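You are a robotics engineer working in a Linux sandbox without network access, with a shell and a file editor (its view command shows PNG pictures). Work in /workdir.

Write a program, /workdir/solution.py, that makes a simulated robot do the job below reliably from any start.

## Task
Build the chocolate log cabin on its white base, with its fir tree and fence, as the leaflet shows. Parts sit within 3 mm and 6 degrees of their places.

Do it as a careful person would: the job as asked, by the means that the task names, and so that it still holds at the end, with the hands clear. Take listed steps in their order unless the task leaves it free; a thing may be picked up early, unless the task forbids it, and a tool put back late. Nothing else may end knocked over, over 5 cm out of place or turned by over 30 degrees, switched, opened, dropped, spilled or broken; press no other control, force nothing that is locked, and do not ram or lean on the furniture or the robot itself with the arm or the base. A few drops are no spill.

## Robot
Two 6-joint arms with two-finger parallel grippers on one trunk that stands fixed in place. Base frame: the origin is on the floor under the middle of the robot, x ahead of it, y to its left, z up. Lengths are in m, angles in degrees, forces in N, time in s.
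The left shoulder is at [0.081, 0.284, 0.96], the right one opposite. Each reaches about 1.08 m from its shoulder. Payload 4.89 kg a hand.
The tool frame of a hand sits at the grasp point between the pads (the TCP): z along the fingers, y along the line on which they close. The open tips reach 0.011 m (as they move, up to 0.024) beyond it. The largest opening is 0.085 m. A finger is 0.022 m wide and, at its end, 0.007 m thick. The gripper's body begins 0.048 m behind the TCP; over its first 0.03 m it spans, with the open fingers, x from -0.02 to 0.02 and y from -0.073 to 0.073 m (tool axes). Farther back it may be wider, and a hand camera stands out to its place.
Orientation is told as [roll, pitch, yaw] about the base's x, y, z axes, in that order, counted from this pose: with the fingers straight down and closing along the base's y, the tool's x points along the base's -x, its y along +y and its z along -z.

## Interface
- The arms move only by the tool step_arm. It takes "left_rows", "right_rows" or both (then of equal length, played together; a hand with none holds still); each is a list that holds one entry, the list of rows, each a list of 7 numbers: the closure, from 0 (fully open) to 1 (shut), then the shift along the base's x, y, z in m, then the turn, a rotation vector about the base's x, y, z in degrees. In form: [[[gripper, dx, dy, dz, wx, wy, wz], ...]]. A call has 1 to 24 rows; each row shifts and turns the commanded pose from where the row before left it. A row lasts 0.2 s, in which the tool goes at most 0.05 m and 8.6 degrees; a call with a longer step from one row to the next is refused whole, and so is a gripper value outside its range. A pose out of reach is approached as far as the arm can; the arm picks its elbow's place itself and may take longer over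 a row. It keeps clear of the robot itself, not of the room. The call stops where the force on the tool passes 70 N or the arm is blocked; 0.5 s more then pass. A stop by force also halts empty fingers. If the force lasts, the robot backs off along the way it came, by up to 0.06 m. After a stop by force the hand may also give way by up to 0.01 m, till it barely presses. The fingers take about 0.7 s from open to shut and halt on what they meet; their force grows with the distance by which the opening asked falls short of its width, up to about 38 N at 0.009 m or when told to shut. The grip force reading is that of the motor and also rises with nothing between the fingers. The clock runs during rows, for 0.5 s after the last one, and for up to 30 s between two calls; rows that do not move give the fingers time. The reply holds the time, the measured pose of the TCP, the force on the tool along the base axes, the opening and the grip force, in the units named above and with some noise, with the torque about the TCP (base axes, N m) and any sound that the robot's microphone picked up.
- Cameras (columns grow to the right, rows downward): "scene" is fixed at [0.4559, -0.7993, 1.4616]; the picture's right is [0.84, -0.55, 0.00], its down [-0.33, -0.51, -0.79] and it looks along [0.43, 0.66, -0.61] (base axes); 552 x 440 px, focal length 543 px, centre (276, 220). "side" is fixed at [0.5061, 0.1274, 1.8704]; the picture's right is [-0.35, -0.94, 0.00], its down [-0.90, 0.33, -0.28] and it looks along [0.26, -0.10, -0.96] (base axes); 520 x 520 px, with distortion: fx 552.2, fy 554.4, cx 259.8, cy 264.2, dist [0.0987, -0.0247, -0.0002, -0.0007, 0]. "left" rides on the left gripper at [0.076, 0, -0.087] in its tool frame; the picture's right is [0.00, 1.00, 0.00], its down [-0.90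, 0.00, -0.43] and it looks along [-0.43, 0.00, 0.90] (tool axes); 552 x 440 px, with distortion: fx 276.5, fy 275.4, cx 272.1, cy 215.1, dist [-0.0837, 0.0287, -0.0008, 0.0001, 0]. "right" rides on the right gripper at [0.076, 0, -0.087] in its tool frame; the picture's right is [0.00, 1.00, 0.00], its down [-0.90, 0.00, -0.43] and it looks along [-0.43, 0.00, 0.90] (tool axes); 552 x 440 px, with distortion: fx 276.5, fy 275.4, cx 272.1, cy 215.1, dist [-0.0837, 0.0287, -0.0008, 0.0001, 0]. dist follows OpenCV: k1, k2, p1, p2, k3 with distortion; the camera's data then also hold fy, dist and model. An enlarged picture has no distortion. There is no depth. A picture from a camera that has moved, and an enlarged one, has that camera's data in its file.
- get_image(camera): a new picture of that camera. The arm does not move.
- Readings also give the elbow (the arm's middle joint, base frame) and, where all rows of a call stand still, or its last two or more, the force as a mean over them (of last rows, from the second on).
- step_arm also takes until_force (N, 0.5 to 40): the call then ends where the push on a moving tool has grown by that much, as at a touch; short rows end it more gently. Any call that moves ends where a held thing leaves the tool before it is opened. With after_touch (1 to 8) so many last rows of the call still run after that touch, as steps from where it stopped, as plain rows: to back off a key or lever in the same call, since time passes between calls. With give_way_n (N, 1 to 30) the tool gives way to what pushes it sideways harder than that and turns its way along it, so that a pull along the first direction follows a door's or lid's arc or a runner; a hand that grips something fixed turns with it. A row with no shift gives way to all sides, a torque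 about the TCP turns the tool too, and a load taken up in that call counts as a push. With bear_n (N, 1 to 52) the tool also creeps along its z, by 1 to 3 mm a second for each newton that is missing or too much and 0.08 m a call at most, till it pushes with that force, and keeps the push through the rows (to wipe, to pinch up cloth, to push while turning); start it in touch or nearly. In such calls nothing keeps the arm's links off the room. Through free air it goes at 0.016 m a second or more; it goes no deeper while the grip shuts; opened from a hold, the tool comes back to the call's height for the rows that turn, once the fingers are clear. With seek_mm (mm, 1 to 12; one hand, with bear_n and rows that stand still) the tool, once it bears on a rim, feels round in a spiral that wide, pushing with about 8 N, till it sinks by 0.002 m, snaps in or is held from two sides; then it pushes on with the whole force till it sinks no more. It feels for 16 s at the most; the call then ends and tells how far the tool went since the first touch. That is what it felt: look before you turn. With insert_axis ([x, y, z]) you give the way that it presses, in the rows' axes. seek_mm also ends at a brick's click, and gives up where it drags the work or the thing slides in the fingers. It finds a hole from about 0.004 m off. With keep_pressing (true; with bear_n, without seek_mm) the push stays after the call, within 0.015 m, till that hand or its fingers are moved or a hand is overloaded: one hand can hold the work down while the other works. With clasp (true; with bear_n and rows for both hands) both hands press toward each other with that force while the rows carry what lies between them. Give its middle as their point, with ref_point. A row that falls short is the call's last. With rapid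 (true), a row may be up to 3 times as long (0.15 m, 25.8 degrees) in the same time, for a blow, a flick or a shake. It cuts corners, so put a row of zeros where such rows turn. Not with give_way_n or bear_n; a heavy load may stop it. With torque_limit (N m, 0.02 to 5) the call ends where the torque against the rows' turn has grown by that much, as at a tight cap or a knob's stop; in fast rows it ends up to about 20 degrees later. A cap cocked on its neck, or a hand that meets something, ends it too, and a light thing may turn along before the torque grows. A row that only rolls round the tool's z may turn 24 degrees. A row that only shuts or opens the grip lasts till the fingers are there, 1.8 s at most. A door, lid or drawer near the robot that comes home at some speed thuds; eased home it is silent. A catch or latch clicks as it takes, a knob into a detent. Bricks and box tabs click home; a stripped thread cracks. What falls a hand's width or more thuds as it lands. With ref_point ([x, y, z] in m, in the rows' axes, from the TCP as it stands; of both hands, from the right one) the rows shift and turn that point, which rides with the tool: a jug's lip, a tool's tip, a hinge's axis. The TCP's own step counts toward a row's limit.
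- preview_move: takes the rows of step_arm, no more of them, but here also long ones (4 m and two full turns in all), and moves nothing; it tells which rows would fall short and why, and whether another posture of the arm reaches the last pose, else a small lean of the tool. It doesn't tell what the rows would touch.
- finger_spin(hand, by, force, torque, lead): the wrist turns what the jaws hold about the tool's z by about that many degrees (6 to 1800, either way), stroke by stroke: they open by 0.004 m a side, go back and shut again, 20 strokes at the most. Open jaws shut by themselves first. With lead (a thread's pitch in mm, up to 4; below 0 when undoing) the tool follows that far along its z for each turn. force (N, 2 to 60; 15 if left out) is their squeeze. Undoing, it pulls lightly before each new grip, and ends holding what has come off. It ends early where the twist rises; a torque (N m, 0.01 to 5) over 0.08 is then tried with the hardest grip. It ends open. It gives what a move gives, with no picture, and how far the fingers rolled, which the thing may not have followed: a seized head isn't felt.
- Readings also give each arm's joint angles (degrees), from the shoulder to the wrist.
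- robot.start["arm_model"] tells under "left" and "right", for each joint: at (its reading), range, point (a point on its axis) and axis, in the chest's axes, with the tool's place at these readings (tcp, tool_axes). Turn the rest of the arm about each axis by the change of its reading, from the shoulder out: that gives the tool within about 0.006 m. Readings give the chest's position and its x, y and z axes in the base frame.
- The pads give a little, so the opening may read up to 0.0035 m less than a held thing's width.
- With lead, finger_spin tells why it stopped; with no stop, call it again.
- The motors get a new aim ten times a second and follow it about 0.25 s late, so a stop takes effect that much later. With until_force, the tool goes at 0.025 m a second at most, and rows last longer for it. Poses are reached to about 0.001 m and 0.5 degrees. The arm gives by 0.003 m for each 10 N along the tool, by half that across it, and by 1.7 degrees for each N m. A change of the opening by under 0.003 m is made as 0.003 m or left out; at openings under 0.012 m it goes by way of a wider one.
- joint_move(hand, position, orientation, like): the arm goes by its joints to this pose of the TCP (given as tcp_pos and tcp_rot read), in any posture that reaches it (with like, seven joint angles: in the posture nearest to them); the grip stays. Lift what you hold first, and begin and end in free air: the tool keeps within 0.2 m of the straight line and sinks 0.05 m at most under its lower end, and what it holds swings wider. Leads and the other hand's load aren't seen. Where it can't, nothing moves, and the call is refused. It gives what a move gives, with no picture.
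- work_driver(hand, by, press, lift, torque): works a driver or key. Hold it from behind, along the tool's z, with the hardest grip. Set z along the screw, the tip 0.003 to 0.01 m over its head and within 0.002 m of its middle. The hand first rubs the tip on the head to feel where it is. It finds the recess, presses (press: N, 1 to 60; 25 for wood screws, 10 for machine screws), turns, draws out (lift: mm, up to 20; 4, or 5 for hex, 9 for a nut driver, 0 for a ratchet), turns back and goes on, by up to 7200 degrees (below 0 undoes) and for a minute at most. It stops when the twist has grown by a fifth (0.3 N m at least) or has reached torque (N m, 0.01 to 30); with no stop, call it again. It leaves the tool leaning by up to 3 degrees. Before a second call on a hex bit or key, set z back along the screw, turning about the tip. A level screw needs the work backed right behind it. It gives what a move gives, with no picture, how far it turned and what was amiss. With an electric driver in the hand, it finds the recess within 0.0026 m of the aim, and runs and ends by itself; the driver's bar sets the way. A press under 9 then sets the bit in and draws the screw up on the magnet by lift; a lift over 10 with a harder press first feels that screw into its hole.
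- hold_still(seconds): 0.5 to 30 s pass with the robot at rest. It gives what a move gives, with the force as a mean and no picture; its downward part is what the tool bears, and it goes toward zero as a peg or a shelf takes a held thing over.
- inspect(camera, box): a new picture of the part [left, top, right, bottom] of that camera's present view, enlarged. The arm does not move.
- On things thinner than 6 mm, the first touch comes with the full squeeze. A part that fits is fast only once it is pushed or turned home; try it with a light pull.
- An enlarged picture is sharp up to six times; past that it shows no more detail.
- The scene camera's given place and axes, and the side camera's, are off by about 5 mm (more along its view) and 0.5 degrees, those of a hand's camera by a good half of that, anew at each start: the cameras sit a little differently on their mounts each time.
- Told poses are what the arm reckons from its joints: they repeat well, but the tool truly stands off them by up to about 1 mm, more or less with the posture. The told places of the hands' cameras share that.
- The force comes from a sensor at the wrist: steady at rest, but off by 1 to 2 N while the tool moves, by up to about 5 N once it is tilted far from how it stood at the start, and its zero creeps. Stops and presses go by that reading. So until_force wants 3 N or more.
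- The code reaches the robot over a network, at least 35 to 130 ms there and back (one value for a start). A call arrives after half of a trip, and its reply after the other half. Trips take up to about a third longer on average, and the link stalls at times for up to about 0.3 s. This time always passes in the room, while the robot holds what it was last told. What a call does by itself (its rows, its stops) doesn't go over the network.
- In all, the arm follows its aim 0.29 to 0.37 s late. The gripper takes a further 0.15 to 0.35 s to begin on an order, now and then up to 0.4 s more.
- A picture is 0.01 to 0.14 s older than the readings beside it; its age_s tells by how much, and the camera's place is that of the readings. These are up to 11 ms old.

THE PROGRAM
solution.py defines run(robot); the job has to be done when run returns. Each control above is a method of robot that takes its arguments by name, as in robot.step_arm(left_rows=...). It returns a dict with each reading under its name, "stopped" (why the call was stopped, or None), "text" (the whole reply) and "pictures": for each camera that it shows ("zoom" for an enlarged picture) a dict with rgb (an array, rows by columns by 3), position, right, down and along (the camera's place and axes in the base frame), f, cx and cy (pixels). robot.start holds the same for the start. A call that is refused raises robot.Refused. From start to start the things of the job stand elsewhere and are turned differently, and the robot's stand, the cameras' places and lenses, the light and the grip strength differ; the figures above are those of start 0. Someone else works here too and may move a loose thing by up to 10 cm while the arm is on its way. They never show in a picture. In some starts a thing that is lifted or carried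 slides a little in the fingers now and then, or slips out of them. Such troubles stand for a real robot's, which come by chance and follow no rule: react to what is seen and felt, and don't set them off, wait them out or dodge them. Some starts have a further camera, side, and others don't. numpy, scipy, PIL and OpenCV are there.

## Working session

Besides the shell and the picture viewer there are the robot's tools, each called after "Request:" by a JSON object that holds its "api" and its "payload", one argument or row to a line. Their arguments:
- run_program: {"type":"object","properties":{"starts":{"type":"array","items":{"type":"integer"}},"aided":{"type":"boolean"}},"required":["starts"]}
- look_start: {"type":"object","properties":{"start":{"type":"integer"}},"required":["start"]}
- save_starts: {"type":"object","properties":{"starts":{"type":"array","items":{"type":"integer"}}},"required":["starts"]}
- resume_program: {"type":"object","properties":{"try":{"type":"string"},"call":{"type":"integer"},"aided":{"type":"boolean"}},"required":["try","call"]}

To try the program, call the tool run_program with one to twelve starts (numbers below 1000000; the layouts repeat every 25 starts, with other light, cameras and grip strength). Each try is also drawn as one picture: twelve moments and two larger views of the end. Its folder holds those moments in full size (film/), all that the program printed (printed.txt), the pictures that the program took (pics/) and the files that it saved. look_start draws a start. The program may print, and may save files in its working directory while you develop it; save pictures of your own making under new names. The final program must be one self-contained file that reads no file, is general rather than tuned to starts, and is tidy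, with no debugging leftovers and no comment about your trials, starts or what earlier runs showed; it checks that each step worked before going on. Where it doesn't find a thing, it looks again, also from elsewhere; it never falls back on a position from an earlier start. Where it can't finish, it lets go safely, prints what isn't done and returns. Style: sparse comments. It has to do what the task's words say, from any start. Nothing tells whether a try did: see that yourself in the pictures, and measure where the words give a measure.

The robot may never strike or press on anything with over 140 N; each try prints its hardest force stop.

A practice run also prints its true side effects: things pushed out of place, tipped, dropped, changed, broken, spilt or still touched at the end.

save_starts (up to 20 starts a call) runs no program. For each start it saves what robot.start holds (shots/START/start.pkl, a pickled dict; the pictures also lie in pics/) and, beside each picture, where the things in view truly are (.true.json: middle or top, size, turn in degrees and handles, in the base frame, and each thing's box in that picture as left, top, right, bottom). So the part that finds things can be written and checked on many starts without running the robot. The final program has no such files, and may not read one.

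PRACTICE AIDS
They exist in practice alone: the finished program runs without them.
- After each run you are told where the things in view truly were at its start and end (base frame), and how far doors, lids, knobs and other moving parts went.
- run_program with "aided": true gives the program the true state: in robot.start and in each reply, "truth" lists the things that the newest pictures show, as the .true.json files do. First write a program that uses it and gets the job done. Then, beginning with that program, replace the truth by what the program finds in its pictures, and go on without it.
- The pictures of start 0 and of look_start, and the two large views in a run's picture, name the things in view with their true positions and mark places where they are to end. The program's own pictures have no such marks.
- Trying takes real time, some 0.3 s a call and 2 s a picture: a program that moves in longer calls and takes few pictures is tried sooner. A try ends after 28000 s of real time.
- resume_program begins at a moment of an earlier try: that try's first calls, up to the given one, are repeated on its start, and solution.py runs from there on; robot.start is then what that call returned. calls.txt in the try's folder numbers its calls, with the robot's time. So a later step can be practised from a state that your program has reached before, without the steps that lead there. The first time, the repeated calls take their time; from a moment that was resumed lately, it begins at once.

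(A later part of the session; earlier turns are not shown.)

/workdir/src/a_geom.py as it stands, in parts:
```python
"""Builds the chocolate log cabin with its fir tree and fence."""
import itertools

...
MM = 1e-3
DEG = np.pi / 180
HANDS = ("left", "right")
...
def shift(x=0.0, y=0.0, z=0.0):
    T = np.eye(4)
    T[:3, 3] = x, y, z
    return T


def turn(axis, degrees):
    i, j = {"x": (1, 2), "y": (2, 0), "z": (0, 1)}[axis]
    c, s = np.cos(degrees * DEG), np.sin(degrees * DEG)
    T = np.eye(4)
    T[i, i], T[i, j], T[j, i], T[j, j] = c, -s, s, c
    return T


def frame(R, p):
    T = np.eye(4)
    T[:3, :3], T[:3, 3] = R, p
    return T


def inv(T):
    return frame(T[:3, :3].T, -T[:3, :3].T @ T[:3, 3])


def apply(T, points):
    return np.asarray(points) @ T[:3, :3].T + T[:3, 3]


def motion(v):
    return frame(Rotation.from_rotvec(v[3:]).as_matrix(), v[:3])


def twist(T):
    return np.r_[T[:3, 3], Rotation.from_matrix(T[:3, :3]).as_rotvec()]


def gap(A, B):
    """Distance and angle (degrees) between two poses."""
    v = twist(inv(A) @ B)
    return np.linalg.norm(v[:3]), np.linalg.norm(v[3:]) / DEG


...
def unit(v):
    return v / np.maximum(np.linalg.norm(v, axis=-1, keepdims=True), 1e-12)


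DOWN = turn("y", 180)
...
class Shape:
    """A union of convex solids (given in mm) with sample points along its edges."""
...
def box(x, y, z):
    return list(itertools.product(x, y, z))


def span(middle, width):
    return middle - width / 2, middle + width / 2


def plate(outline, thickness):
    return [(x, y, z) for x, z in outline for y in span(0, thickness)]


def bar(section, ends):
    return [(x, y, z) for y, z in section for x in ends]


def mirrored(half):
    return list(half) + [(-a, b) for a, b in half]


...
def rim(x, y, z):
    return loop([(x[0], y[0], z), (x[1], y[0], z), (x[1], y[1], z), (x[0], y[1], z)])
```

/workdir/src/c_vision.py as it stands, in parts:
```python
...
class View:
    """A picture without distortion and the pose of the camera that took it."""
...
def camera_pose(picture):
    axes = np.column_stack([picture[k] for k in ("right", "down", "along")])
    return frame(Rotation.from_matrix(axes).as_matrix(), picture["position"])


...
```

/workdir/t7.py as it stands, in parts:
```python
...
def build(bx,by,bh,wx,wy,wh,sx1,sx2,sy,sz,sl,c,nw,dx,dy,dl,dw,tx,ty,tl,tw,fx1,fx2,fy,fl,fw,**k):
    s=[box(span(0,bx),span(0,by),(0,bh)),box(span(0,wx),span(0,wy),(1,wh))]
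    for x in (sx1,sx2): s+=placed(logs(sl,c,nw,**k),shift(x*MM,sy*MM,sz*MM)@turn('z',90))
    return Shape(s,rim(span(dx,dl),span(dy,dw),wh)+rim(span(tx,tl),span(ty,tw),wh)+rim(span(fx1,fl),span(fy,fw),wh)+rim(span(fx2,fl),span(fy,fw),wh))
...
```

```bash
cd /workdir; cat > src/b_parts.py <<'E'
# ---------------------------------------------------------------- the kit (mm)

SLAB, SILL, COURSE, SOCKET, RACK_TOP, RACK_FLOOR = 25.0, 29.7, 9.0, 13.5, 18.0, 6.0
CABIN, HALF_LONG, HALF_SHORT, PEG = (-32.0, 16.0), 45.0, 32.0, 36.0
LOG_SIDE = [(8.9, 3.1), (7.6, 6.4), (3.5, 8.9)]


def at(x=0.0, y=0.0, z=0.0, yaw=0.0):
    return shift(x * MM, y * MM, z * MM) @ turn("z", yaw)


def notched(notch, section):
    end = notch + 19.3
    stretches = (-end, -notch - 10), (10 - notch, notch - 10), (notch + 10, end)
    return ([bar(section, ends) for ends in stretches]
            + [box(span(x, 20), span(0, 17.8), span(0, 9)) for x in (-notch, notch)])


def log_solids(notch):
    return notched(notch, mirrored(LOG_SIDE + [(y, -z) for y, z in LOG_SIDE]))


def gable_solids():
    beam = notched(HALF_SHORT, mirrored([(8.9, 4.5)] + [(y, -z) for y, z in LOG_SIDE]))
    return beam + [plate(mirrored([(46.1, 4.5), (46.1, 8.9), (0, 37)]), 11.85)]


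def roof_solids():
    ends = span(0, 132)
    slopes = [bar([(y, 0), (y, 5.9), (0, 41.7), (0, 35.5)], ends) for y in (-57.9, 57.9)]
    ridge = bar(mirrored([(8, 36), (8, 50.7), (5.2, 53.5)]), ends)
    peg = box(span(PEG, 11), span(0, 11), (52, 62.6)) + box(span(PEG, 8.1), span(0, 8.1), [64.6])
    return slopes + [ridge, peg]


def tenon(half, foot):
    return [(half - 1.2, foot), (half, foot + 1.2)]


def fence_solids():
    post = mirrored(tenon(4.9, 0) + [(4.9, 37.4)])
    return ([plate([(x + middle, z) for x, z in post], 7.85) for middle in (-24, 24)]
            + [box(span(0, 71.4), span(0, 5.7), z) for z in ((13.8, 20.3), (26.7, 33.3))])


def tree_solids(slot_on_top):
    tiers = [[(4.5, 0), (30, 0), (15, 22), (4.5, 22)], [(4.5, 22), (24, 22), (10, 42), (4.5, 42)],
             [(4.5, 42), (17, 42), (5.8, 62), (4.5, 59 if slot_on_top else 62)]]
    outlines = [[(side * x, z) for x, z in tier] for tier in tiers for side in (-1, 1)]
    if slot_on_top:
        outlines += [mirrored([(4.5, 0), (4.5, 31)]), mirrored(tenon(15, -SOCKET) + [(15, 0)])]
    else:
        outlines += [mirrored([(4.5, 31), (4.5, 62)]), mirrored([(5.8, 62), (0, 76)])]
    return [plate(outline, 7.85) for outline in outlines]


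def base_shape():
    solids = [box(span(0, 259.7), span(0, 179.6), (0, 8.4)), box(span(0, 232), span(0, 152), (1, SLAB))]
    for x in (-HALF_LONG, HALF_LONG):
        T = at(CABIN[0] + x, CABIN[1], SILL, 90)
        solids += [apply(T, np.array(s) * MM) / MM for s in log_solids(HALF_SHORT)]
    sockets = (-32, -31, 31.4), (76, 34, 31.4), (42, -52, 11.4), (90, -52, 11.4)
    return Shape(solids, [e for x, y, n in sockets for e in rim(span(x, n), span(y, 9.4), SLAB)])


def rack_shape():
    slots = (0, 0, 33), (95, 0, 61), (10, 51.2, 33), (105, 51.2, 63)
    marks = [e for x, y, n in slots for e in rim(span(x, n), span(y, 10.2), RACK_TOP)]
    return Shape([box((-32.4, 155), (-19, 70), (0, RACK_TOP))], marks)


BASE, RACK = base_shape(), rack_shape()
SHAPES = {
    "long log": Shape(log_solids(HALF_LONG)),
    "short log": Shape(log_solids(HALF_SHORT)),
    "gable": Shape(gable_solids()),
    "door": Shape([plate(mirrored(tenon(15, 0) + [(15, 43.3), (11.9, 50.8), (4.8, 54.9)]), 7.85)], step=1.5),
    "roof": Shape(roof_solids()),
    "chimney": Shape([box(span(0, 21), span(0, 21), span(0, 26))],
                     [e for z in (-13, 13) for e in rim(span(0, 14), span(0, 14), z)], step=1.5),
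    "lower tree half": Shape(tree_solids(True), step=2),
    "upper tree half": Shape(tree_solids(False), step=2),
    "fence": Shape(fence_solids(), step=2),
}
IN_RACK = {
    "door": at(0, 0, RACK_FLOOR),
    "fence": at(95, 0, RACK_FLOOR),
    "lower tree half": at(10, 51.2, RACK_FLOOR + SOCKET),
    "upper tree half": at(105, 51.2, RACK_FLOOR),
}


def leaflet_steps():
    """Each part in the leaflet's order, with its pose on the base."""
    steps = []
    for course, kind in enumerate(["long log", "short log"] * 2 + ["long log", "gable"], 1):
        for side in (-1, 1):
            place = at(0, side * HALF_SHORT) if kind == "long log" else at(side * HALF_LONG, yaw=90)
            steps.append((kind, at(*CABIN, SILL + course * COURSE) @ place))
    roof = at(*CABIN, SILL + 6 * COURSE + 1.5)
    return steps + [("door", at(-32, -31, SLAB - SOCKET)), ("roof", roof), ("chimney", roof @ at(PEG, 0, 66.5)),
                    ("lower tree half", at(76, 34, SLAB)), ("upper tree half", at(76, 34, SLAB, 90)),
                    ("fence", at(66, -52, SLAB - SOCKET))]


E
cat > src/d_arm.py <<'E'
# ---------------------------------------------------------------- the arms

FULL_OPENING = 85.4
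UPPER_ARM, FOREARM, SIDESTEP, WRIST, TOOL = 0.425, 0.392, 0.134, 0.1, 0.242


def tip_reach(opening):
    """How far the finger tips reach beyond the TCP at an opening (mm)."""
    return np.sqrt(57 ** 2 - (opening / 2 - 5.7) ** 2) - 33


@functools.cache
def gripper_shape(opening):
    a, t = opening / 2, tip_reach(opening)
    knuckle = [(53, -62 - 0.25 * opening), (66 + 0.06 * opening, -67 - 0.25 * opening)]
    finger = [
        box((-11, 11), (a, a + 7), (t - 38, t)),
        box((-8, 8), (a + 6, a + 13.5), (t - 42, t - 6)),
        bar([(a + 1, t - 38), (a + 13, t - 38), (a + 31, t - 44), (a + 34, t - 58), (a + 1, t - 58)], (-14, 14)),
        bar([(a + 34, t - 49), (a + 20, t - 56)] + knuckle, (-14, 14)),
        bar([(0.8 * a + 2, t - 54), (0.8 * a + 16, t - 54), (7, -84), (21, -84)], (-20, 20)),
    ]
    body = [
        bar(mirrored([(22, -49), (42, -80), (42, -100)]), (-20, 20)),
        bar(mirrored(knuckle + [(40, -100)]), (-14, 14)),
        [(43 * np.cos(k * 45 * DEG), 43 * np.sin(k * 45 * DEG), z) for k in range(8) for z in (-98, -190)],
        box((-57, -30), (-22, 22), (-120, -79)),
    ]
    camera = plate([(60, -92), (90, -77), (101, -101), (71, -115), (36, -127), (36, -115)], 44)
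    solids = finger + [np.array(s) * [1, -1, 1] for s in finger] + body
    return Shape(solids + [camera], step=4), Shape(solids, step=50)


def pad_shape(opening):
    """The finger pads as their own camera sees them."""
    a, t = opening / 2, tip_reach(opening) - 0.3
    corner = [(5.5 + 5.5 * np.cos(k), t - 5.5 + 5.5 * np.sin(k)) for k in np.linspace(0, np.pi / 2, 9)]
    outline = mirrored([(11, t - 37)] + corner)
    solids = [[(x, side * y, z) for x, z in outline for y in (a, a + 6.45)] for side in (-1, 1)]
    x, z = corner[3]
    return Shape(solids, [((x, side * a, z), (x, side * (a + 6.45), z)) for side in (-1, 1)], step=1)


class Kinematics:
    """Angles in radians: azimuth, shoulder, elbow, wrist pitch, wrist swing, spin."""

    def __init__(self, shoulder, side):
        self.shoulder, self.side = np.array(shoulder), side

    def angles(self, T):
        z = T[:3, 2]
        w = T[:3, 3] - TOOL * z - self.shoulder
        far = np.hypot(w[0], w[1])
        if far < 0.3:
            return None
        azimuth = np.arctan2(w[1], w[0]) - np.arcsin(self.side * SIDESTEP / far)
        c, s = np.cos(azimuth), np.sin(azimuth)
        swing = np.arcsin(np.clip(c * z[1] - s * z[0], -1, 1))
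        pitch = np.arctan2(c * z[0] + s * z[1], -z[2])
        out, up = c * w[0] + s * w[1] - WRIST * np.cos(pitch), w[2] - WRIST * np.sin(pitch)
        bend = (out ** 2 + up ** 2 - UPPER_ARM ** 2 - FOREARM ** 2) / (2 * UPPER_ARM * FOREARM)
        if not np.cos(140 * DEG) < bend < np.cos(9 * DEG) or abs(swing) > 66 * DEG or abs(pitch) > 95 * DEG:
            return None
        elbow = np.arccos(bend)
        lift = np.arctan2(out, up) - np.arctan2(FOREARM * np.sin(elbow), UPPER_ARM + FOREARM * bend)
        link = np.array([c * np.cos(pitch), s * np.cos(pitch), np.sin(pitch)])
        spin = np.arctan2(link @ T[:3, 1], -link @ T[:3, 0])
        return np.array([azimuth, lift, elbow, pitch, swing, spin]) if abs(spin) < 171 * DEG else None

    def joints(self, q):
        """The TCP's pose and the places of the elbow and the three wrist joints."""
        plane = shift(*self.shoulder) @ turn("z", q[0] / DEG)
        elbow = UPPER_ARM * np.array([np.sin(q[1]), 0, np.cos(q[1])])
        first = elbow + FOREARM * np.array([np.sin(q[1] + q[2]), 0, np.cos(q[1] + q[2])])
        second = first + [0, self.side * SIDESTEP, 0]
        wrist = shift(*second) @ turn("y", -q[3] / DEG) @ shift(WRIST)
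        tool = wrist @ turn("x", q[4] / DEG) @ DOWN @ turn("z", q[5] / DEG) @ shift(z=TOOL)
        return plane @ tool, apply(plane, [elbow, first, second, wrist[:3, 3]])

    def links(self, q):
        j = self.joints(q)[1]
        return np.vstack([np.linspace(j[0], j[1], 8), np.linspace(j[1], j[2], 4), np.linspace(j[2], j[3], 3)])

    def outward(self, point):
        return unit((point - self.shoulder) * [1, 1, 0])

    def drawn_in(self, T):
        """The pose, drawn toward the shoulder as far as the reach demands."""
        for back in np.arange(0, 0.12, 0.004):
            near = shift(*-back * self.outward(T[:3, 3])) @ T
            if self.angles(near) is not None:
                return near
        return None


class Arm(Kinematics):
    def __init__(self, robot, name):
        start = robot.start
        shoulder = np.add(start["chest position"], start["arm_model"][name]["point"][0])
        super().__init__(shoulder, 1 if name == "right" else -1)
        self.robot, self.name = robot, name
        self.read(start)
        self.aim, self.closure = self.pose, 0.0
        self.mount, self.mount_readings = np.eye(4), []
        self.lens = start["pictures"][name]
        self.note_mount(self.lens)
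        self.home = shift(*self.shoulder + [0.46, 0, 0.09]) @ DOWN
        self.load, self.load_pose = None, None

    def read(self, reply):
        R = Rotation.from_euler("xyz", reply[self.name + "_tcp_rot"], degrees=True).as_matrix()
        self.pose = frame(R, reply[self.name + "_tcp_pos"]) @ DOWN
        self.opening = reply[self.name + "_gripper_width"] / MM
        self.force = np.array(reply[self.name + "_ft_force"])

    def note_mount(self, picture):
        self.mount_readings.append(twist(inv(self.pose) @ camera_pose(picture)))
        self.told_mount = motion(np.mean(self.mount_readings, axis=0))

    @property
    def camera(self):
        return self.told_mount @ self.mount

    def step(self, rows, **options):
        rows = [[self.closure, *map(float, row)] for row in rows]
        reply = self.robot.step_arm(**{self.name + "_rows": [rows]}, **options)
        self.read(reply)
        return reply["stopped"]

    def open_to(self, opening):
        self.closure = float(np.clip(1 - opening / FULL_OPENING, 0, 1))
        for _ in range(3):
            before = self.opening
            self.step(np.zeros((2, 6)))
            if abs(self.opening - opening) < 1.5 or abs(self.opening - before) < 0.3:
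                break

    def follow(self, poses, pace=0.045, **options):
        """Moves through the poses by at most `pace` a row; False if that ended early."""
        path = [self.aim]
        for T in poses:
            origin, v = path[-1], twist(inv(path[-1]) @ T)
            n = int(max(np.linalg.norm(v[:3]) / pace, np.linalg.norm(v[3:]) / min(8 * DEG, 6 * pace))) + 1
            path += [origin @ motion(v * k / n) for k in range(1, n + 1)]
        for first in range(0, len(path) - 1, 24):
            part = path[first:first + 25]
            rows = [np.r_[B[:3, 3] - A[:3, 3], twist(B @ inv(A))[3:] / DEG] for A, B in zip(part, part[1:])]
            stopped = self.step(rows, **options)
            far, angle = gap(part[-1], self.pose)
            if stopped or far > 4 * MM or angle > 2.5:
                self.aim = self.pose
                return False
            self.aim = part[-1]
            if not options:
                self.aim = self.aim @ motion(0.25 * twist(inv(self.aim) @ self.pose))
        return True

    def picture(self, points):
        """An enlarged view of the points from where the hand is."""
        q = apply(inv(self.pose @ self.camera), points)
        pixels = q[:, :2] / np.maximum(q[:, 2:], 0.02) * self.lens["f"] + [self.lens["cx"], self.lens["cy"]]
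        size = np.array(self.lens["rgb"].shape[1::-1])
        low, high = np.clip(pixels.min(0), 0, size), np.clip(pixels.max(0), 0, size)
        half = size / 2 * np.clip(((high - low) / size).max(), 0.2, 1)
        middle = np.clip((low + high) / 2, half, size - half)
        window = [int(round(v)) for v in (*(middle - half), *(middle + half))]
        picture = self.robot.inspect(camera=self.name, box=window)["pictures"]["zoom"]
        self.note_mount(picture)
        self.pose = camera_pose(picture) @ inv(self.told_mount)
        return View(picture, self.mount, [(gripper_shape(round(self.opening))[1], self.pose)])


E
sed -i 's/^import itertools/import functools\nimport itertools/' src/a_geom.py
cat > build.sh <<'E'
#!/bin/bash
# build.sh [dev files...]
cd /workdir; cat src/*.py "$@" > solution.py
E
chmod +x build.sh
cat > dev/survey_test.py <<'E'
import pickle
def run(robot):
    log=[]
    orig=robot.inspect
    arms={h:Arm(robot,h) for h in HANDS}
    def jm(a,T):
        q0,q1=a.angles(a.aim),a.angles(T); n=int(np.abs(q1-q0).max()/DEG/7)+2
        print(a.follow([a.joints(q)[0] for q in np.linspace(q0,q1,n)[1:]]),end=' ')
    for a in arms.values(): jm(a,a.home)
    for h,tiles in (('right',[(.72,-.58),(.97,-.58),(.97,-.3),(.97,-.03),(.72,-.03),(.72,-.3)]),('left',[(.72,.5),(.99,.5),(.99,.24),(.72,.24)])):
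        a=arms[h]
        for x,y in tiles:
            R=turn('y',-12 if x>.9 else 0)@DOWN
            T=shift(x,y,.74)@R@shift(*-apply(a.camera,.42*unit(np.array([0,-.24,1]))))
            jm(a,T)
            v=a.picture(np.array(box(span(x,.38),span(y,.42),[.74])))
            log.append(dict(rgb=v.rgb,position=v.told[:3,3],right=v.told[:3,0],down=v.told[:3,1],along=v.told[:3,2],f=v.focal[0],cx=v.centre[0]+.5,cy=v.centre[1]+.5,tool=a.pose,opening=a.opening,cam=h))
        jm(a,a.home)
    pickle.dump(log,open('log.pkl','wb'))
E
./build.sh dev/survey_test.py
python3 - <<'E'
from dev.util import *
import time
class R: start=pickle.load(open('shots/17/start.pkl','rb'))
for h in HANDS:
    a=Arm(R,h); q=a.angles(a.pose); print(q/DEG,R.start[h+'_joint angles'],gap(a.joints(q)[0],a.pose))
T=shift(.6219,-.5172,.927)@turn('z',25)@turn('y',-35)@DOWN; q=a.angles(T); print(q/DEG,gap(a.joints(q)[0],T),'[-36.3, 10.5, 0.0, 126.0, 155.3, 60.1, -56.1]')
t=time.time(); g=gripper_shape(30); print(time.time()-t,len(g[0].points),{k:len(s.points) for k,s in SHAPES.items()})
for h,tiles in (('right',[(.72,-.58),(.97,-.58),(.97,-.3),(.97,-.03),(.72,-.03),(.72,-.3)]),('left',[(.72,.5),(.99,.5),(.99,.24),(.72,.24)])):
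    a=Arm(R,h)
    for x,y in tiles:
        T=shift(x,y,.74)@turn('y',-12 if x>.9 else 0)@DOWN@shift(*-apply(a.camera,.42*unit(np.array([0,-.24,1])))); print(T[:3,3],a.angles(T) is not None,end=' ')
E
```

```text
[ 3.76  6.54 96.42  0.   -0.    3.76] [-3.8, 6.5, 0.0, 96.4, 103.0, 90.0, -3.7] (np.float64(1.1102230246251565e-16), np.float64(7.016709298534876e-15))
[-49.86 -15.51 125.09  -0.14  -0.01 -49.76] [-49.9, -15.5, 0.0, 125.1, 109.4, 90.0, -49.9] (np.float64(5.551115123125783e-17), np.float64(7.655481656192959e-15))
[-36.47  10.66 125.82  18.49  30.26 -56.43] (np.float64(1.1102230246251565e-16), np.float64(7.489856523322965e-15)) [-36.3, 10.5, 0.0, 126.0, 155.3, 60.1, -56.1]
0.024892568588256836 1146 {'long log': 684, 'short log': 564, 'gable': 583, 'door': 250, 'roof': 818, 'chimney': 252, 'lower tree half': 416, 'upper tree half': 388, 'fence': 484}
[ 0.71 -0.58  1.06] True [ 0.89 -0.58  1.05] True [ 0.89 -0.3   1.05] True [ 0.89 -0.03  1.05] False [ 0.71 -0.03  1.06] True [ 0.71 -0.3   1.06] True [0.71 0.5  1.07] True [0.91 0.5  1.06] True [0.91 0.24 1.06] True [0.71 0.24 1.07] True 
```

```bash
cd /workdir; sed -i 's/-12 if x>.9/-18 if x>.9/' dev/survey_test.py; ./build.sh dev/survey_test.py
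```

```text
(no output)
```

Request:
{"api": "run_program", "payload": {
  "starts": [0,1,2,3,4,5,8,9,11,18,20,23],
  "aided": true
}}

```text
start 0: the program ran to its end; ended at 30 s after 24 calls; force stops 0; side effects: none; picture: runs/007_start0/film.png
truly, at the start (base frame, m): showpiece base middle [0.848, -0.127, 0.76], turned 179.0 degrees; long chocolate log middle [0.672, -0.101, 0.749], turned 98.0 degrees; long chocolate log middle [0.727, 0.105, 0.749], turned 90.0 degrees; short chocolate log middle [0.673, 0.346, 0.749], turned 125.0 degrees; short chocolate log middle [0.751, 0.242, 0.749], turned 169.0 degrees; long chocolate log middle [0.774, 0.098, 0.749], turned -96.0 degrees; long chocolate log middle [0.839, 0.154, 0.749], turned -83.0 degrees; short chocolate log middle [0.911, 0.231, 0.749], turned 100.0 degrees; short chocolate log middle [0.78, 0.333, 0.749], turned -18.0 degrees; long chocolate log middle [0.656, 0.178, 0.749], turned 77.0 degrees; long chocolate log middle [0.95, 0.089, 0.749], turned -104.0 degrees; chocolate gable middle [0.889, 0.369, 0.763], turned 110.0 degrees; chocolate gable middle [0.98, 0.279, 0.763], turned -81.0 degrees; chocolate roof middle [0.756, -0.36, 0.772], turned 16.0 degrees; chocolate chimney middle [1.031, -0.458, 0.753], turned -112.0 degrees; chocolate door piece middle [0.873, -0.318, 0.773], turned -91.0 degrees
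truly, at the end (base frame, m): showpiece base middle [0.848, -0.127, 0.76], turned 179.0 degrees; long chocolate log middle [0.672, -0.101, 0.749], turned 98.0 degrees; long chocolate log middle [0.727, 0.105, 0.749], turned 90.0 degrees; short chocolate log middle [0.673, 0.346, 0.749], turned 125.0 degrees; short chocolate log middle [0.751, 0.242, 0.749], turned 169.0 degrees; long chocolate log middle [0.774, 0.098, 0.749], turned -96.0 degrees; long chocolate log middle [0.839, 0.154, 0.749], turned -83.0 degrees; short chocolate log middle [0.911, 0.231, 0.749], turned 100.0 degrees; short chocolate log middle [0.78, 0.333, 0.749], turned -18.0 degrees; long chocolate log middle [0.656, 0.178, 0.749], turned 77.0 degrees; long chocolate log middle [0.95, 0.089, 0.749], turned -104.0 degrees; chocolate gable middle [0.889, 0.369, 0.763], turned 110.0 degrees; chocolate gable middle [0.98, 0.279, 0.763], turned -81.0 degrees; chocolate roof middle [0.756, -0.36, 0.772], turned 16.0 degrees; chocolate chimney middle [1.031, -0.458, 0.753], turned -112.0 degrees; chocolate door piece middle [0.873, -0.318, 0.773], turned -91.0 degrees
True True True True True True True True True True True True True True

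start 1: the program ran to its end; ended at 31 s after 24 calls; force stops 0; side effects: none; picture: runs/007_start1/film.png
truly, at the start (base frame, m): showpiece base middle [0.852, -0.076, 0.76], turned -8.0 degrees; long chocolate log middle [0.646, 0.053, 0.749], turned 99.0 degrees; long chocolate log middle [0.698, 0.204, 0.749], turned -96.0 degrees; short chocolate log middle [0.64, 0.311, 0.749], turned -72.0 degrees; short chocolate log middle [0.698, 0.351, 0.749], turned -92.0 degrees; long chocolate log middle [0.754, 0.138, 0.749], turned -100.0 degrees; long chocolate log middle [0.903, 0.41, 0.749], turned -84.0 degrees; short chocolate log middle [0.768, 0.319, 0.749], turned -83.0 degrees; short chocolate log middle [0.82, 0.317, 0.749], turned -80.0 degrees; long chocolate log middle [0.86, 0.148, 0.749], turned 107.0 degrees; long chocolate log middle [0.934, 0.145, 0.749], turned 97.0 degrees; chocolate gable middle [0.977, 0.445, 0.763], turned 107.0 degrees; chocolate gable middle [1.013, 0.318, 0.763], turned -55.0 degrees; chocolate roof middle [0.707, -0.306, 0.772], turned -171.0 degrees; chocolate chimney middle [0.902, -0.457, 0.753], turned -173.0 degrees; chocolate door piece middle [0.851, -0.241, 0.773], turned -83.0 degrees
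truly, at the end (base frame, m): showpiece base middle [0.852, -0.076, 0.76], turned -8.0 degrees; long chocolate log middle [0.646, 0.053, 0.749], turned 99.0 degrees; long chocolate log middle [0.698, 0.204, 0.749], turned -96.0 degrees; short chocolate log middle [0.64, 0.311, 0.749], turned -72.0 degrees; short chocolate log middle [0.698, 0.351, 0.749], turned -92.0 degrees; long chocolate log middle [0.754, 0.138, 0.749], turned -100.0 degrees; long chocolate log middle [0.903, 0.41, 0.749], turned -84.0 degrees; short chocolate log middle [0.768, 0.319, 0.749], turned -83.0 degrees; short chocolate log middle [0.82, 0.317, 0.749], turned -80.0 degrees; long chocolate log middle [0.86, 0.148, 0.749], turned 107.0 degrees; long chocolate log middle [0.934, 0.145, 0.749], turned 97.0 degrees; chocolate gable middle [0.977, 0.445, 0.763], turned 107.0 degrees; chocolate gable middle [1.013, 0.318, 0.763], turned -55.0 degrees; chocolate roof middle [0.707, -0.306, 0.772], turned -171.0 degrees; chocolate chimney middle [0.902, -0.457, 0.753], turned -173.0 degrees; chocolate door piece middle [0.851, -0.241, 0.773], turned -83.0 degrees
True True True True True True True True True True True True True True

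start 2: the program ran to its end; ended at 32 s after 24 calls; force stops 0; side effects: none; picture: runs/007_start2/film.png
truly, at the start (base frame, m): showpiece base middle [0.817, -0.024, 0.76], turned -86.0 degrees; long chocolate log middle [0.651, 0.234, 0.749], turned -104.0 degrees; long chocolate log middle [0.75, 0.195, 0.749], turned -82.0 degrees; short chocolate log middle [0.838, 0.413, 0.749], turned -135.0 degrees; short chocolate log middle [0.651, 0.385, 0.749], turned -85.0 degrees; long chocolate log middle [0.8, 0.217, 0.749], turned -85.0 degrees; long chocolate log middle [0.869, 0.209, 0.749], turned 91.0 degrees; short chocolate log middle [0.697, 0.488, 0.749], turned 174.0 degrees; short chocolate log middle [1.085, 0.36, 0.749], turned 49.0 degrees; long chocolate log middle [0.947, -0.034, 0.749], turned 85.0 degrees; long chocolate log middle [0.967, 0.183, 0.749], turned -106.0 degrees; chocolate gable middle [0.966, 0.519, 0.763], turned -40.0 degrees; chocolate gable middle [0.906, 0.4, 0.763], turned -90.0 degrees; chocolate roof middle [0.725, -0.319, 0.772], turned 66.0 degrees; chocolate chimney middle [0.655, -0.46, 0.753], turned -10.0 degrees; chocolate door piece middle [0.853, -0.26, 0.773], turned -77.0 degrees
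truly, at the end (base frame, m): showpiece base middle [0.817, -0.024, 0.76], turned -86.0 degrees; long chocolate log middle [0.651, 0.234, 0.749], turned -104.0 degrees; long chocolate log middle [0.75, 0.195, 0.749], turned -82.0 degrees; short chocolate log middle [0.838, 0.413, 0.749], turned -135.0 degrees; short chocolate log middle [0.651, 0.385, 0.749], turned -85.0 degrees; long chocolate log middle [0.8, 0.217, 0.749], turned -85.0 degrees; long chocolate log middle [0.869, 0.209, 0.749], turned 91.0 degrees; short chocolate log middle [0.697, 0.488, 0.749], turned 174.0 degrees; short chocolate log middle [1.085, 0.36, 0.749], turned 49.0 degrees; long chocolate log middle [0.947, -0.034, 0.749], turned 85.0 degrees; long chocolate log middle [0.967, 0.183, 0.749], turned -106.0 degrees; chocolate gable middle [0.966, 0.519, 0.763], turned -40.0 degrees; chocolate gable middle [0.906, 0.4, 0.763], turned -90.0 degrees; chocolate roof middle [0.725, -0.319, 0.772], turned 66.0 degrees; chocolate chimney middle [0.655, -0.46, 0.753], turned -10.0 degrees; chocolate door piece middle [0.853, -0.26, 0.773], turned -77.0 degrees
True True True True True True True True True True True True True True

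start 3: the program ran to its end; ended at 31 s after 24 calls; force stops 0; side effects: none; picture: runs/007_start3/film.png
truly, at the start (base frame, m): showpiece base middle [0.837, -0.055, 0.76], turned -103.0 degrees; long chocolate log middle [0.685, 0.235, 0.749], turned -86.0 degrees; long chocolate log middle [0.95, 0.432, 0.749], turned -169.0 degrees; short chocolate log middle [0.721, 0.441, 0.749], turned -77.0 degrees; short chocolate log middle [0.63, 0.329, 0.749], turned 80.0 degrees; long chocolate log middle [1.003, 0.04, 0.749], turned 99.0 degrees; long chocolate log middle [0.826, 0.193, 0.749], turned -86.0 degrees; short chocolate log middle [0.766, 0.314, 0.749], turned -115.0 degrees; short chocolate log middle [0.833, 0.371, 0.749], turned -79.0 degrees; long chocolate log middle [0.67, 0.035, 0.749], turned 106.0 degrees; long chocolate log middle [0.935, 0.211, 0.749], turned 30.0 degrees; chocolate gable middle [0.892, 0.336, 0.763], turned -95.0 degrees; chocolate gable middle [0.983, 0.368, 0.763], turned -12.0 degrees; chocolate roof middle [0.716, -0.329, 0.772], turned 77.0 degrees; chocolate chimney middle [1.036, -0.268, 0.753], turned -137.0 degrees; chocolate door piece middle [0.902, -0.286, 0.773], turned -108.0 degrees
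truly, at the end (base frame, m): showpiece base middle [0.837, -0.055, 0.76], turned -103.0 degrees; long chocolate log middle [0.685, 0.235, 0.749], turned -86.0 degrees; long chocolate log middle [0.95, 0.432, 0.749], turned -169.0 degrees; short chocolate log middle [0.721, 0.441, 0.749], turned -77.0 degrees; short chocolate log middle [0.63, 0.329, 0.749], turned 80.0 degrees; long chocolate log middle [1.003, 0.04, 0.749], turned 99.0 degrees; long chocolate log middle [0.826, 0.193, 0.749], turned -86.0 degrees; short chocolate log middle [0.766, 0.314, 0.749], turned -115.0 degrees; short chocolate log middle [0.833, 0.371, 0.749], turned -79.0 degrees; long chocolate log middle [0.67, 0.035, 0.749], turned 106.0 degrees; long chocolate log middle [0.935, 0.211, 0.749], turned 30.0 degrees; chocolate gable middle [0.892, 0.336, 0.763], turned -95.0 degrees; chocolate gable middle [0.983, 0.368, 0.763], turned -12.0 degrees; chocolate roof middle [0.716, -0.329, 0.772], turned 77.0 degrees; chocolate chimney middle [1.036, -0.268, 0.753], turned -137.0 degrees; chocolate door piece middle [0.902, -0.286, 0.773], turned -108.0 degrees
True True True True True True True True True True True True True True

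start 4: the program ran to its end; ended at 32 s after 24 calls; force stops 0; side effects: none; picture: runs/007_start4/film.png
truly, at the start (base frame, m): showpiece base middle [0.808, -0.15, 0.76], turned -90.0 degrees; long chocolate log middle [0.71, 0.065, 0.749], turned 88.0 degrees; long chocolate log middle [0.651, -0.089, 0.749], turned -103.0 degrees; short chocolate log middle [0.697, 0.227, 0.749], turned 40.0 degrees; short chocolate log middle [0.77, 0.347, 0.749], turned -5.0 degrees; long chocolate log middle [0.965, 0.206, 0.749], turned -138.0 degrees; long chocolate log middle [0.787, 0.082, 0.749], turned 49.0 degrees; short chocolate log middle [0.781, 0.251, 0.749], turned -92.0 degrees; short chocolate log middle [0.839, 0.237, 0.749], turned -75.0 degrees; long chocolate log middle [0.881, 0.104, 0.749], turned -88.0 degrees; long chocolate log middle [0.968, 0.038, 0.749], turned 98.0 degrees; chocolate gable middle [0.952, 0.353, 0.763], turned 10.0 degrees; chocolate gable middle [1.082, 0.223, 0.763], turned 148.0 degrees; chocolate roof middle [0.739, -0.401, 0.772], turned 107.0 degrees; chocolate chimney middle [0.911, -0.561, 0.753], turned -119.0 degrees; chocolate door piece middle [0.855, -0.354, 0.773], turned -83.0 degrees
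truly, at the end (base frame, m): showpiece base middle [0.808, -0.15, 0.76], turned -90.0 degrees; long chocolate log middle [0.71, 0.065, 0.749], turned 88.0 degrees; long chocolate log middle [0.651, -0.089, 0.749], turned -103.0 degrees; short chocolate log middle [0.697, 0.227, 0.749], turned 40.0 degrees; short chocolate log middle [0.77, 0.347, 0.749], turned -5.0 degrees; long chocolate log middle [0.965, 0.206, 0.749], turned -138.0 degrees; long chocolate log middle [0.787, 0.082, 0.749], turned 49.0 degrees; short chocolate log middle [0.781, 0.251, 0.749], turned -92.0 degrees; short chocolate log middle [0.839, 0.237, 0.749], turned -75.0 degrees; long chocolate log middle [0.881, 0.104, 0.749], turned -88.0 degrees; long chocolate log middle [0.968, 0.038, 0.749], turned 98.0 degrees; chocolate gable middle [0.952, 0.353, 0.763], turned 10.0 degrees; chocolate gable middle [1.082, 0.223, 0.763], turned 148.0 degrees; chocolate roof middle [0.739, -0.401, 0.772], turned 107.0 degrees; chocolate chimney middle [0.911, -0.561, 0.753], turned -119.0 degrees; chocolate door piece middle [0.855, -0.354, 0.773], turned -83.0 degrees
True True True True True True True True True True True True True True

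start 5: the program ran to its end; ended at 29 s after 24 calls; force stops 0; side effects: none; picture: runs/007_start5/film.png
truly, at the start (base frame, m): showpiece base middle [0.829, -0.024, 0.76], turned -95.0 degrees; long chocolate log middle [0.673, 0.099, 0.749], turned 104.0 degrees; long chocolate log middle [0.727, 0.28, 0.749], turned -97.0 degrees; short chocolate log middle [0.672, 0.383, 0.749], turned 94.0 degrees; short chocolate log middle [0.658, 0.234, 0.749], turned -67.0 degrees; long chocolate log middle [0.782, 0.227, 0.749], turned -84.0 degrees; long chocolate log middle [0.904, 0.214, 0.749], turned -72.0 degrees; short chocolate log middle [0.822, 0.378, 0.749], turned -77.0 degrees; short chocolate log middle [0.683, 0.466, 0.749], turned 173.0 degrees; long chocolate log middle [1.031, 0.28, 0.749], turned 23.0 degrees; long chocolate log middle [0.948, 0.421, 0.749], turned 87.0 degrees; chocolate gable middle [0.882, 0.371, 0.763], turned 94.0 degrees; chocolate gable middle [0.986, 0.098, 0.763], turned -90.0 degrees; chocolate roof middle [0.732, -0.285, 0.772], turned 170.0 degrees; chocolate chimney middle [0.752, -0.454, 0.753], turned -175.0 degrees; chocolate door piece middle [0.932, -0.223, 0.773], turned -102.0 degrees
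truly, at the end (base frame, m): showpiece base middle [0.829, -0.024, 0.76], turned -95.0 degrees; long chocolate log middle [0.673, 0.099, 0.749], turned 104.0 degrees; long chocolate log middle [0.727, 0.28, 0.749], turned -97.0 degrees; short chocolate log middle [0.672, 0.383, 0.749], turned 94.0 degrees; short chocolate log middle [0.658, 0.234, 0.749], turned -67.0 degrees; long chocolate log middle [0.782, 0.227, 0.749], turned -84.0 degrees; long chocolate log middle [0.904, 0.214, 0.749], turned -72.0 degrees; short chocolate log middle [0.822, 0.378, 0.749], turned -77.0 degrees; short chocolate log middle [0.683, 0.466, 0.749], turned 173.0 degrees; long chocolate log middle [1.031, 0.28, 0.749], turned 23.0 degrees; long chocolate log middle [0.948, 0.421, 0.749], turned 87.0 degrees; chocolate gable middle [0.882, 0.371, 0.763], turned 94.0 degrees; chocolate gable middle [0.986, 0.098, 0.763], turned -90.0 degrees; chocolate roof middle [0.732, -0.285, 0.772], turned 170.0 degrees; chocolate chimney middle [0.752, -0.454, 0.753], turned -175.0 degrees; chocolate door piece middle [0.932, -0.223, 0.773], turned -102.0 degrees
True True True True True True True True True True True True True True

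start 8: the program ran to its end; ended at 29 s after 24 calls; force stops 0; side effects: none; picture: runs/007_start8/film.png
truly, at the start (base frame, m): showpiece base middle [0.871, -0.094, 0.76], turned -95.0 degrees; long chocolate log middle [0.654, 0.143, 0.749], turned -90.0 degrees; long chocolate log middle [0.667, -0.013, 0.749], turned -61.0 degrees; short chocolate log middle [0.645, 0.279, 0.749], turned -121.0 degrees; short chocolate log middle [0.716, 0.291, 0.749], turned -96.0 degrees; long chocolate log middle [0.859, 0.426, 0.749], turned 107.0 degrees; long chocolate log middle [0.837, 0.139, 0.749], turned -84.0 degrees; short chocolate log middle [0.768, 0.249, 0.749], turned -75.0 degrees; short chocolate log middle [0.977, 0.139, 0.749], turned 34.0 degrees; long chocolate log middle [0.89, 0.132, 0.749], turned -92.0 degrees; long chocolate log middle [0.734, 0.072, 0.749], turned 88.0 degrees; chocolate gable middle [0.901, 0.247, 0.763], turned 2.0 degrees; chocolate gable middle [1.029, 0.324, 0.763], turned 80.0 degrees; chocolate roof middle [0.7, -0.337, 0.772], turned -82.0 degrees; chocolate chimney middle [0.701, -0.484, 0.753], turned -7.0 degrees; chocolate door piece middle [0.885, -0.285, 0.773], turned -113.0 degrees
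truly, at the end (base frame, m): showpiece base middle [0.871, -0.094, 0.76], turned -95.0 degrees; long chocolate log middle [0.654, 0.143, 0.749], turned -90.0 degrees; long chocolate log middle [0.667, -0.013, 0.749], turned -61.0 degrees; short chocolate log middle [0.645, 0.279, 0.749], turned -121.0 degrees; short chocolate log middle [0.716, 0.291, 0.749], turned -96.0 degrees; long chocolate log middle [0.859, 0.426, 0.749], turned 107.0 degrees; long chocolate log middle [0.837, 0.139, 0.749], turned -84.0 degrees; short chocolate log middle [0.768, 0.249, 0.749], turned -75.0 degrees; short chocolate log middle [0.977, 0.139, 0.749], turned 34.0 degrees; long chocolate log middle [0.89, 0.132, 0.749], turned -92.0 degrees; long chocolate log middle [0.734, 0.072, 0.749], turned 88.0 degrees; chocolate gable middle [0.901, 0.247, 0.763], turned 2.0 degrees; chocolate gable middle [1.029, 0.324, 0.763], turned 80.0 degrees; chocolate roof middle [0.7, -0.337, 0.772], turned -82.0 degrees; chocolate chimney middle [0.701, -0.484, 0.753], turned -7.0 degrees; chocolate door piece middle [0.885, -0.285, 0.773], turned -113.0 degrees
True True True True True True True True True True True True True True

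start 9: the program ran to its end; ended at 31 s after 24 calls; force stops 0; side effects: none; picture: runs/007_start9/film.png
truly, at the start (base frame, m): showpiece base middle [0.845, -0.007, 0.76], turned 135.0 degrees; long chocolate log middle [0.66, 0.068, 0.749], turned 94.0 degrees; long chocolate log middle [0.759, 0.241, 0.749], turned -88.0 degrees; short chocolate log middle [1.028, 0.458, 0.749], turned -127.0 degrees; short chocolate log middle [0.857, 0.401, 0.749], turned -108.0 degrees; long chocolate log middle [0.683, 0.374, 0.749], turned -91.0 degrees; long chocolate log middle [0.829, 0.253, 0.749], turned -99.0 degrees; short chocolate log middle [0.749, 0.435, 0.749], turned -85.0 degrees; short chocolate log middle [0.642, 0.402, 0.749], turned 93.0 degrees; long chocolate log middle [0.908, 0.267, 0.749], turned -112.0 degrees; long chocolate log middle [1.04, 0.225, 0.749], turned 178.0 degrees; chocolate gable middle [0.656, 0.222, 0.763], turned -109.0 degrees; chocolate gable middle [1.052, 0.347, 0.763], turned 2.0 degrees; chocolate roof middle [0.705, -0.252, 0.772], turned -96.0 degrees; chocolate chimney middle [0.725, -0.353, 0.753], turned -79.0 degrees; chocolate door piece middle [0.848, -0.224, 0.773], turned -81.0 degrees
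truly, at the end (base frame, m): showpiece base middle [0.845, -0.007, 0.76], turned 135.0 degrees; long chocolate log middle [0.66, 0.068, 0.749], turned 94.0 degrees; long chocolate log middle [0.759, 0.241, 0.749], turned -88.0 degrees; short chocolate log middle [1.028, 0.458, 0.749], turned -127.0 degrees; short chocolate log middle [0.857, 0.401, 0.749], turned -108.0 degrees; long chocolate log middle [0.683, 0.374, 0.749], turned -91.0 degrees; long chocolate log middle [0.829, 0.253, 0.749], turned -99.0 degrees; short chocolate log middle [0.749, 0.435, 0.749], turned -85.0 degrees; short chocolate log middle [0.642, 0.402, 0.749], turned 93.0 degrees; long chocolate log middle [0.908, 0.267, 0.749], turned -112.0 degrees; long chocolate log middle [1.04, 0.225, 0.749], turned 178.0 degrees; chocolate gable middle [0.656, 0.222, 0.763], turned -109.0 degrees; chocolate gable middle [1.052, 0.347, 0.763], turned 2.0 degrees; chocolate roof middle [0.705, -0.252, 0.772], turned -96.0 degrees; chocolate chimney middle [0.725, -0.353, 0.753], turned -79.0 degrees; chocolate door piece middle [0.848, -0.224, 0.773], turned -81.0 degrees
True True True True True True True True True True True True True True

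start 11: the program ran to its end; ended at 29 s after 24 calls; force stops 0; side effects: none; picture: runs/007_start11/film.png
truly, at the start (base frame, m): showpiece base middle [0.771, -0.112, 0.76], turned 82.0 degrees; long chocolate log middle [0.785, 0.114, 0.749], turned 111.0 degrees; long chocolate log middle [0.639, 0.095, 0.749], turned -90.0 degrees; short chocolate log middle [0.655, 0.251, 0.749], turned -77.0 degrees; short chocolate log middle [0.712, 0.295, 0.749], turned -105.0 degrees; long chocolate log middle [0.865, 0.442, 0.749], turned -85.0 degrees; long chocolate log middle [0.947, -0.049, 0.749], turned 104.0 degrees; short chocolate log middle [0.702, 0.426, 0.749], turned 35.0 degrees; short chocolate log middle [0.792, 0.276, 0.749], turned 77.0 degrees; long chocolate log middle [0.854, 0.189, 0.749], turned -99.0 degrees; long chocolate log middle [0.968, 0.098, 0.749], turned -40.0 degrees; chocolate gable middle [0.973, 0.391, 0.763], turned 62.0 degrees; chocolate gable middle [0.974, 0.272, 0.763], turned -151.0 degrees; chocolate roof middle [0.726, -0.379, 0.772], turned -102.0 degrees; chocolate chimney middle [0.967, -0.408, 0.753], turned -164.0 degrees; chocolate door piece middle [0.842, -0.37, 0.773], turned -82.0 degrees
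truly, at the end (base frame, m): showpiece base middle [0.771, -0.112, 0.76], turned 82.0 degrees; long chocolate log middle [0.785, 0.114, 0.749], turned 111.0 degrees; long chocolate log middle [0.639, 0.095, 0.749], turned -90.0 degrees; short chocolate log middle [0.655, 0.251, 0.749], turned -77.0 degrees; short chocolate log middle [0.712, 0.295, 0.749], turned -105.0 degrees; long chocolate log middle [0.865, 0.442, 0.749], turned -85.0 degrees; long chocolate log middle [0.947, -0.049, 0.749], turned 104.0 degrees; short chocolate log middle [0.702, 0.426, 0.749], turned 35.0 degrees; short chocolate log middle [0.792, 0.276, 0.749], turned 77.0 degrees; long chocolate log middle [0.854, 0.189, 0.749], turned -99.0 degrees; long chocolate log middle [0.968, 0.098, 0.749], turned -40.0 degrees; chocolate gable middle [0.973, 0.391, 0.763], turned 62.0 degrees; chocolate gable middle [0.974, 0.272, 0.763], turned -151.0 degrees; chocolate roof middle [0.726, -0.379, 0.772], turned -102.0 degrees; chocolate chimney middle [0.967, -0.408, 0.753], turned -164.0 degrees; chocolate door piece middle [0.842, -0.37, 0.773], turned -82.0 degrees
True True True True True True True True True True True True True True

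start 18: the program ran to its end; ended at 33 s after 24 calls; force stops 0; side effects: none; picture: runs/007_start18/film.png
truly, at the start (base frame, m): showpiece base middle [0.858, -0.1, 0.76], turned -90.0 degrees; long chocolate log middle [0.701, 0.245, 0.749], turned 72.0 degrees; long chocolate log middle [0.766, 0.14, 0.749], turned -91.0 degrees; short chocolate log middle [0.707, -0.012, 0.749], turned 137.0 degrees; short chocolate log middle [0.801, 0.282, 0.749], turned -94.0 degrees; long chocolate log middle [0.827, 0.145, 0.749], turned -87.0 degrees; long chocolate log middle [0.993, 0.142, 0.749], turned -14.0 degrees; short chocolate log middle [0.806, 0.423, 0.749], turned 15.0 degrees; short chocolate log middle [0.877, 0.295, 0.749], turned -82.0 degrees; long chocolate log middle [0.879, 0.111, 0.749], turned -75.0 degrees; long chocolate log middle [1.091, 0.25, 0.749], turned 71.0 degrees; chocolate gable middle [0.966, 0.296, 0.763], turned 51.0 degrees; chocolate gable middle [0.994, 0.027, 0.763], turned -107.0 degrees; chocolate roof middle [0.766, -0.396, 0.772], turned 154.0 degrees; chocolate chimney middle [0.83, -0.641, 0.753], turned 173.0 degrees; chocolate door piece middle [0.943, -0.31, 0.773], turned -112.0 degrees
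truly, at the end (base frame, m): showpiece base middle [0.858, -0.1, 0.76], turned -90.0 degrees; long chocolate log middle [0.701, 0.245, 0.749], turned 72.0 degrees; long chocolate log middle [0.766, 0.14, 0.749], turned -91.0 degrees; short chocolate log middle [0.707, -0.012, 0.749], turned 137.0 degrees; short chocolate log middle [0.801, 0.282, 0.749], turned -94.0 degrees; long chocolate log middle [0.827, 0.145, 0.749], turned -87.0 degrees; long chocolate log middle [0.993, 0.142, 0.749], turned -14.0 degrees; short chocolate log middle [0.806, 0.423, 0.749], turned 15.0 degrees; short chocolate log middle [0.877, 0.295, 0.749], turned -82.0 degrees; long chocolate log middle [0.879, 0.111, 0.749], turned -75.0 degrees; long chocolate log middle [1.091, 0.25, 0.749], turned 71.0 degrees; chocolate gable middle [0.966, 0.296, 0.763], turned 51.0 degrees; chocolate gable middle [0.994, 0.027, 0.763], turned -107.0 degrees; chocolate roof middle [0.766, -0.396, 0.772], turned 154.0 degrees; chocolate chimney middle [0.83, -0.641, 0.753], turned 173.0 degrees; chocolate door piece middle [0.943, -0.31, 0.773], turned -112.0 degrees
True True True True True True True True True True True True True True

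start 20: the program ran to its end; ended at 29 s after 24 calls; force stops 0; side effects: none; picture: runs/007_start20/film.png
truly, at the start (base frame, m): showpiece base middle [0.843, 0.064, 0.76], turned -84.0 degrees; long chocolate log middle [0.662, 0.227, 0.749], turned 78.0 degrees; long chocolate log middle [0.724, 0.292, 0.749], turned -78.0 degrees; short chocolate log middle [0.772, 0.497, 0.749], turned -89.0 degrees; short chocolate log middle [0.716, 0.484, 0.749], turned -100.0 degrees; long chocolate log middle [0.79, 0.297, 0.749], turned -86.0 degrees; long chocolate log middle [0.829, 0.295, 0.749], turned -91.0 degrees; short chocolate log middle [0.867, 0.541, 0.749], turned -172.0 degrees; short chocolate log middle [0.926, 0.394, 0.749], turned -174.0 degrees; long chocolate log middle [1.016, 0.301, 0.749], turned 111.0 degrees; long chocolate log middle [0.871, 0.299, 0.749], turned -81.0 degrees; chocolate gable middle [0.934, 0.311, 0.763], turned 89.0 degrees; chocolate gable middle [1.012, 0.548, 0.763], turned 26.0 degrees; chocolate roof middle [0.697, -0.312, 0.772], turned -175.0 degrees; chocolate chimney middle [0.703, -0.171, 0.753], turned -73.0 degrees; chocolate door piece middle [0.861, -0.213, 0.773], turned -66.0 degrees
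truly, at the end (base frame, m): showpiece base middle [0.843, 0.064, 0.76], turned -84.0 degrees; long chocolate log middle [0.662, 0.227, 0.749], turned 78.0 degrees; long chocolate log middle [0.724, 0.292, 0.749], turned -78.0 degrees; short chocolate log middle [0.772, 0.497, 0.749], turned -89.0 degrees; short chocolate log middle [0.716, 0.484, 0.749], turned -100.0 degrees; long chocolate log middle [0.79, 0.297, 0.749], turned -86.0 degrees; long chocolate log middle [0.829, 0.295, 0.749], turned -91.0 degrees; short chocolate log middle [0.867, 0.541, 0.749], turned -172.0 degrees; short chocolate log middle [0.926, 0.394, 0.749], turned -174.0 degrees; long chocolate log middle [1.016, 0.301, 0.749], turned 111.0 degrees; long chocolate log middle [0.871, 0.299, 0.749], turned -81.0 degrees; chocolate gable middle [0.934, 0.311, 0.763], turned 89.0 degrees; chocolate gable middle [1.012, 0.548, 0.763], turned 26.0 degrees; chocolate roof middle [0.697, -0.312, 0.772], turned -175.0 degrees; chocolate chimney middle [0.703, -0.171, 0.753], turned -73.0 degrees; chocolate door piece middle [0.861, -0.213, 0.773], turned -66.0 degrees
True True True True True True True True True True True True True True

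start 23: the program ran to its end; ended at 31 s after 24 calls; force stops 0; side effects: none; picture: runs/007_start23/film.png
truly, at the start (base frame, m): showpiece base middle [0.847, -0.112, 0.76], turned 36.0 degrees; long chocolate log middle [0.653, 0.135, 0.749], turned -58.0 degrees; long chocolate log middle [0.731, 0.12, 0.749], turned -92.0 degrees; short chocolate log middle [0.668, 0.367, 0.749], turned -84.0 degrees; short chocolate log middle [0.769, 0.288, 0.749], turned -78.0 degrees; long chocolate log middle [0.775, 0.129, 0.749], turned -89.0 degrees; long chocolate log middle [0.82, 0.149, 0.749], turned -82.0 degrees; short chocolate log middle [0.923, 0.32, 0.749], turned -154.0 degrees; short chocolate log middle [0.828, 0.341, 0.749], turned -92.0 degrees; long chocolate log middle [0.953, 0.091, 0.749], turned 163.0 degrees; long chocolate log middle [0.955, 0.254, 0.749], turned 9.0 degrees; chocolate gable middle [0.953, 0.167, 0.763], turned -24.0 degrees; chocolate gable middle [1.088, 0.232, 0.763], turned -82.0 degrees; chocolate roof middle [0.728, -0.411, 0.772], turned 94.0 degrees; chocolate chimney middle [1.0, -0.356, 0.753], turned -91.0 degrees; chocolate door piece middle [0.847, -0.337, 0.773], turned -87.0 degrees
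truly, at the end (base frame, m): showpiece base middle [0.847, -0.112, 0.76], turned 36.0 degrees; long chocolate log middle [0.653, 0.135, 0.749], turned -58.0 degrees; long chocolate log middle [0.731, 0.12, 0.749], turned -92.0 degrees; short chocolate log middle [0.668, 0.367, 0.749], turned -84.0 degrees; short chocolate log middle [0.769, 0.288, 0.749], turned -78.0 degrees; long chocolate log middle [0.775, 0.129, 0.749], turned -89.0 degrees; long chocolate log middle [0.82, 0.149, 0.749], turned -82.0 degrees; short chocolate log middle [0.923, 0.32, 0.749], turned -154.0 degrees; short chocolate log middle [0.828, 0.341, 0.749], turned -92.0 degrees; long chocolate log middle [0.953, 0.091, 0.749], turned 163.0 degrees; long chocolate log middle [0.955, 0.254, 0.749], turned 9.0 degrees; chocolate gable middle [0.953, 0.167, 0.763], turned -24.0 degrees; chocolate gable middle [1.088, 0.232, 0.763], turned -82.0 degrees; chocolate roof middle [0.728, -0.411, 0.772], turned 94.0 degrees; chocolate chimney middle [1.0, -0.356, 0.753], turned -91.0 degrees; chocolate door piece middle [0.847, -0.337, 0.773], turned -87.0 degrees
True True True True True True True True True True True True True True
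```

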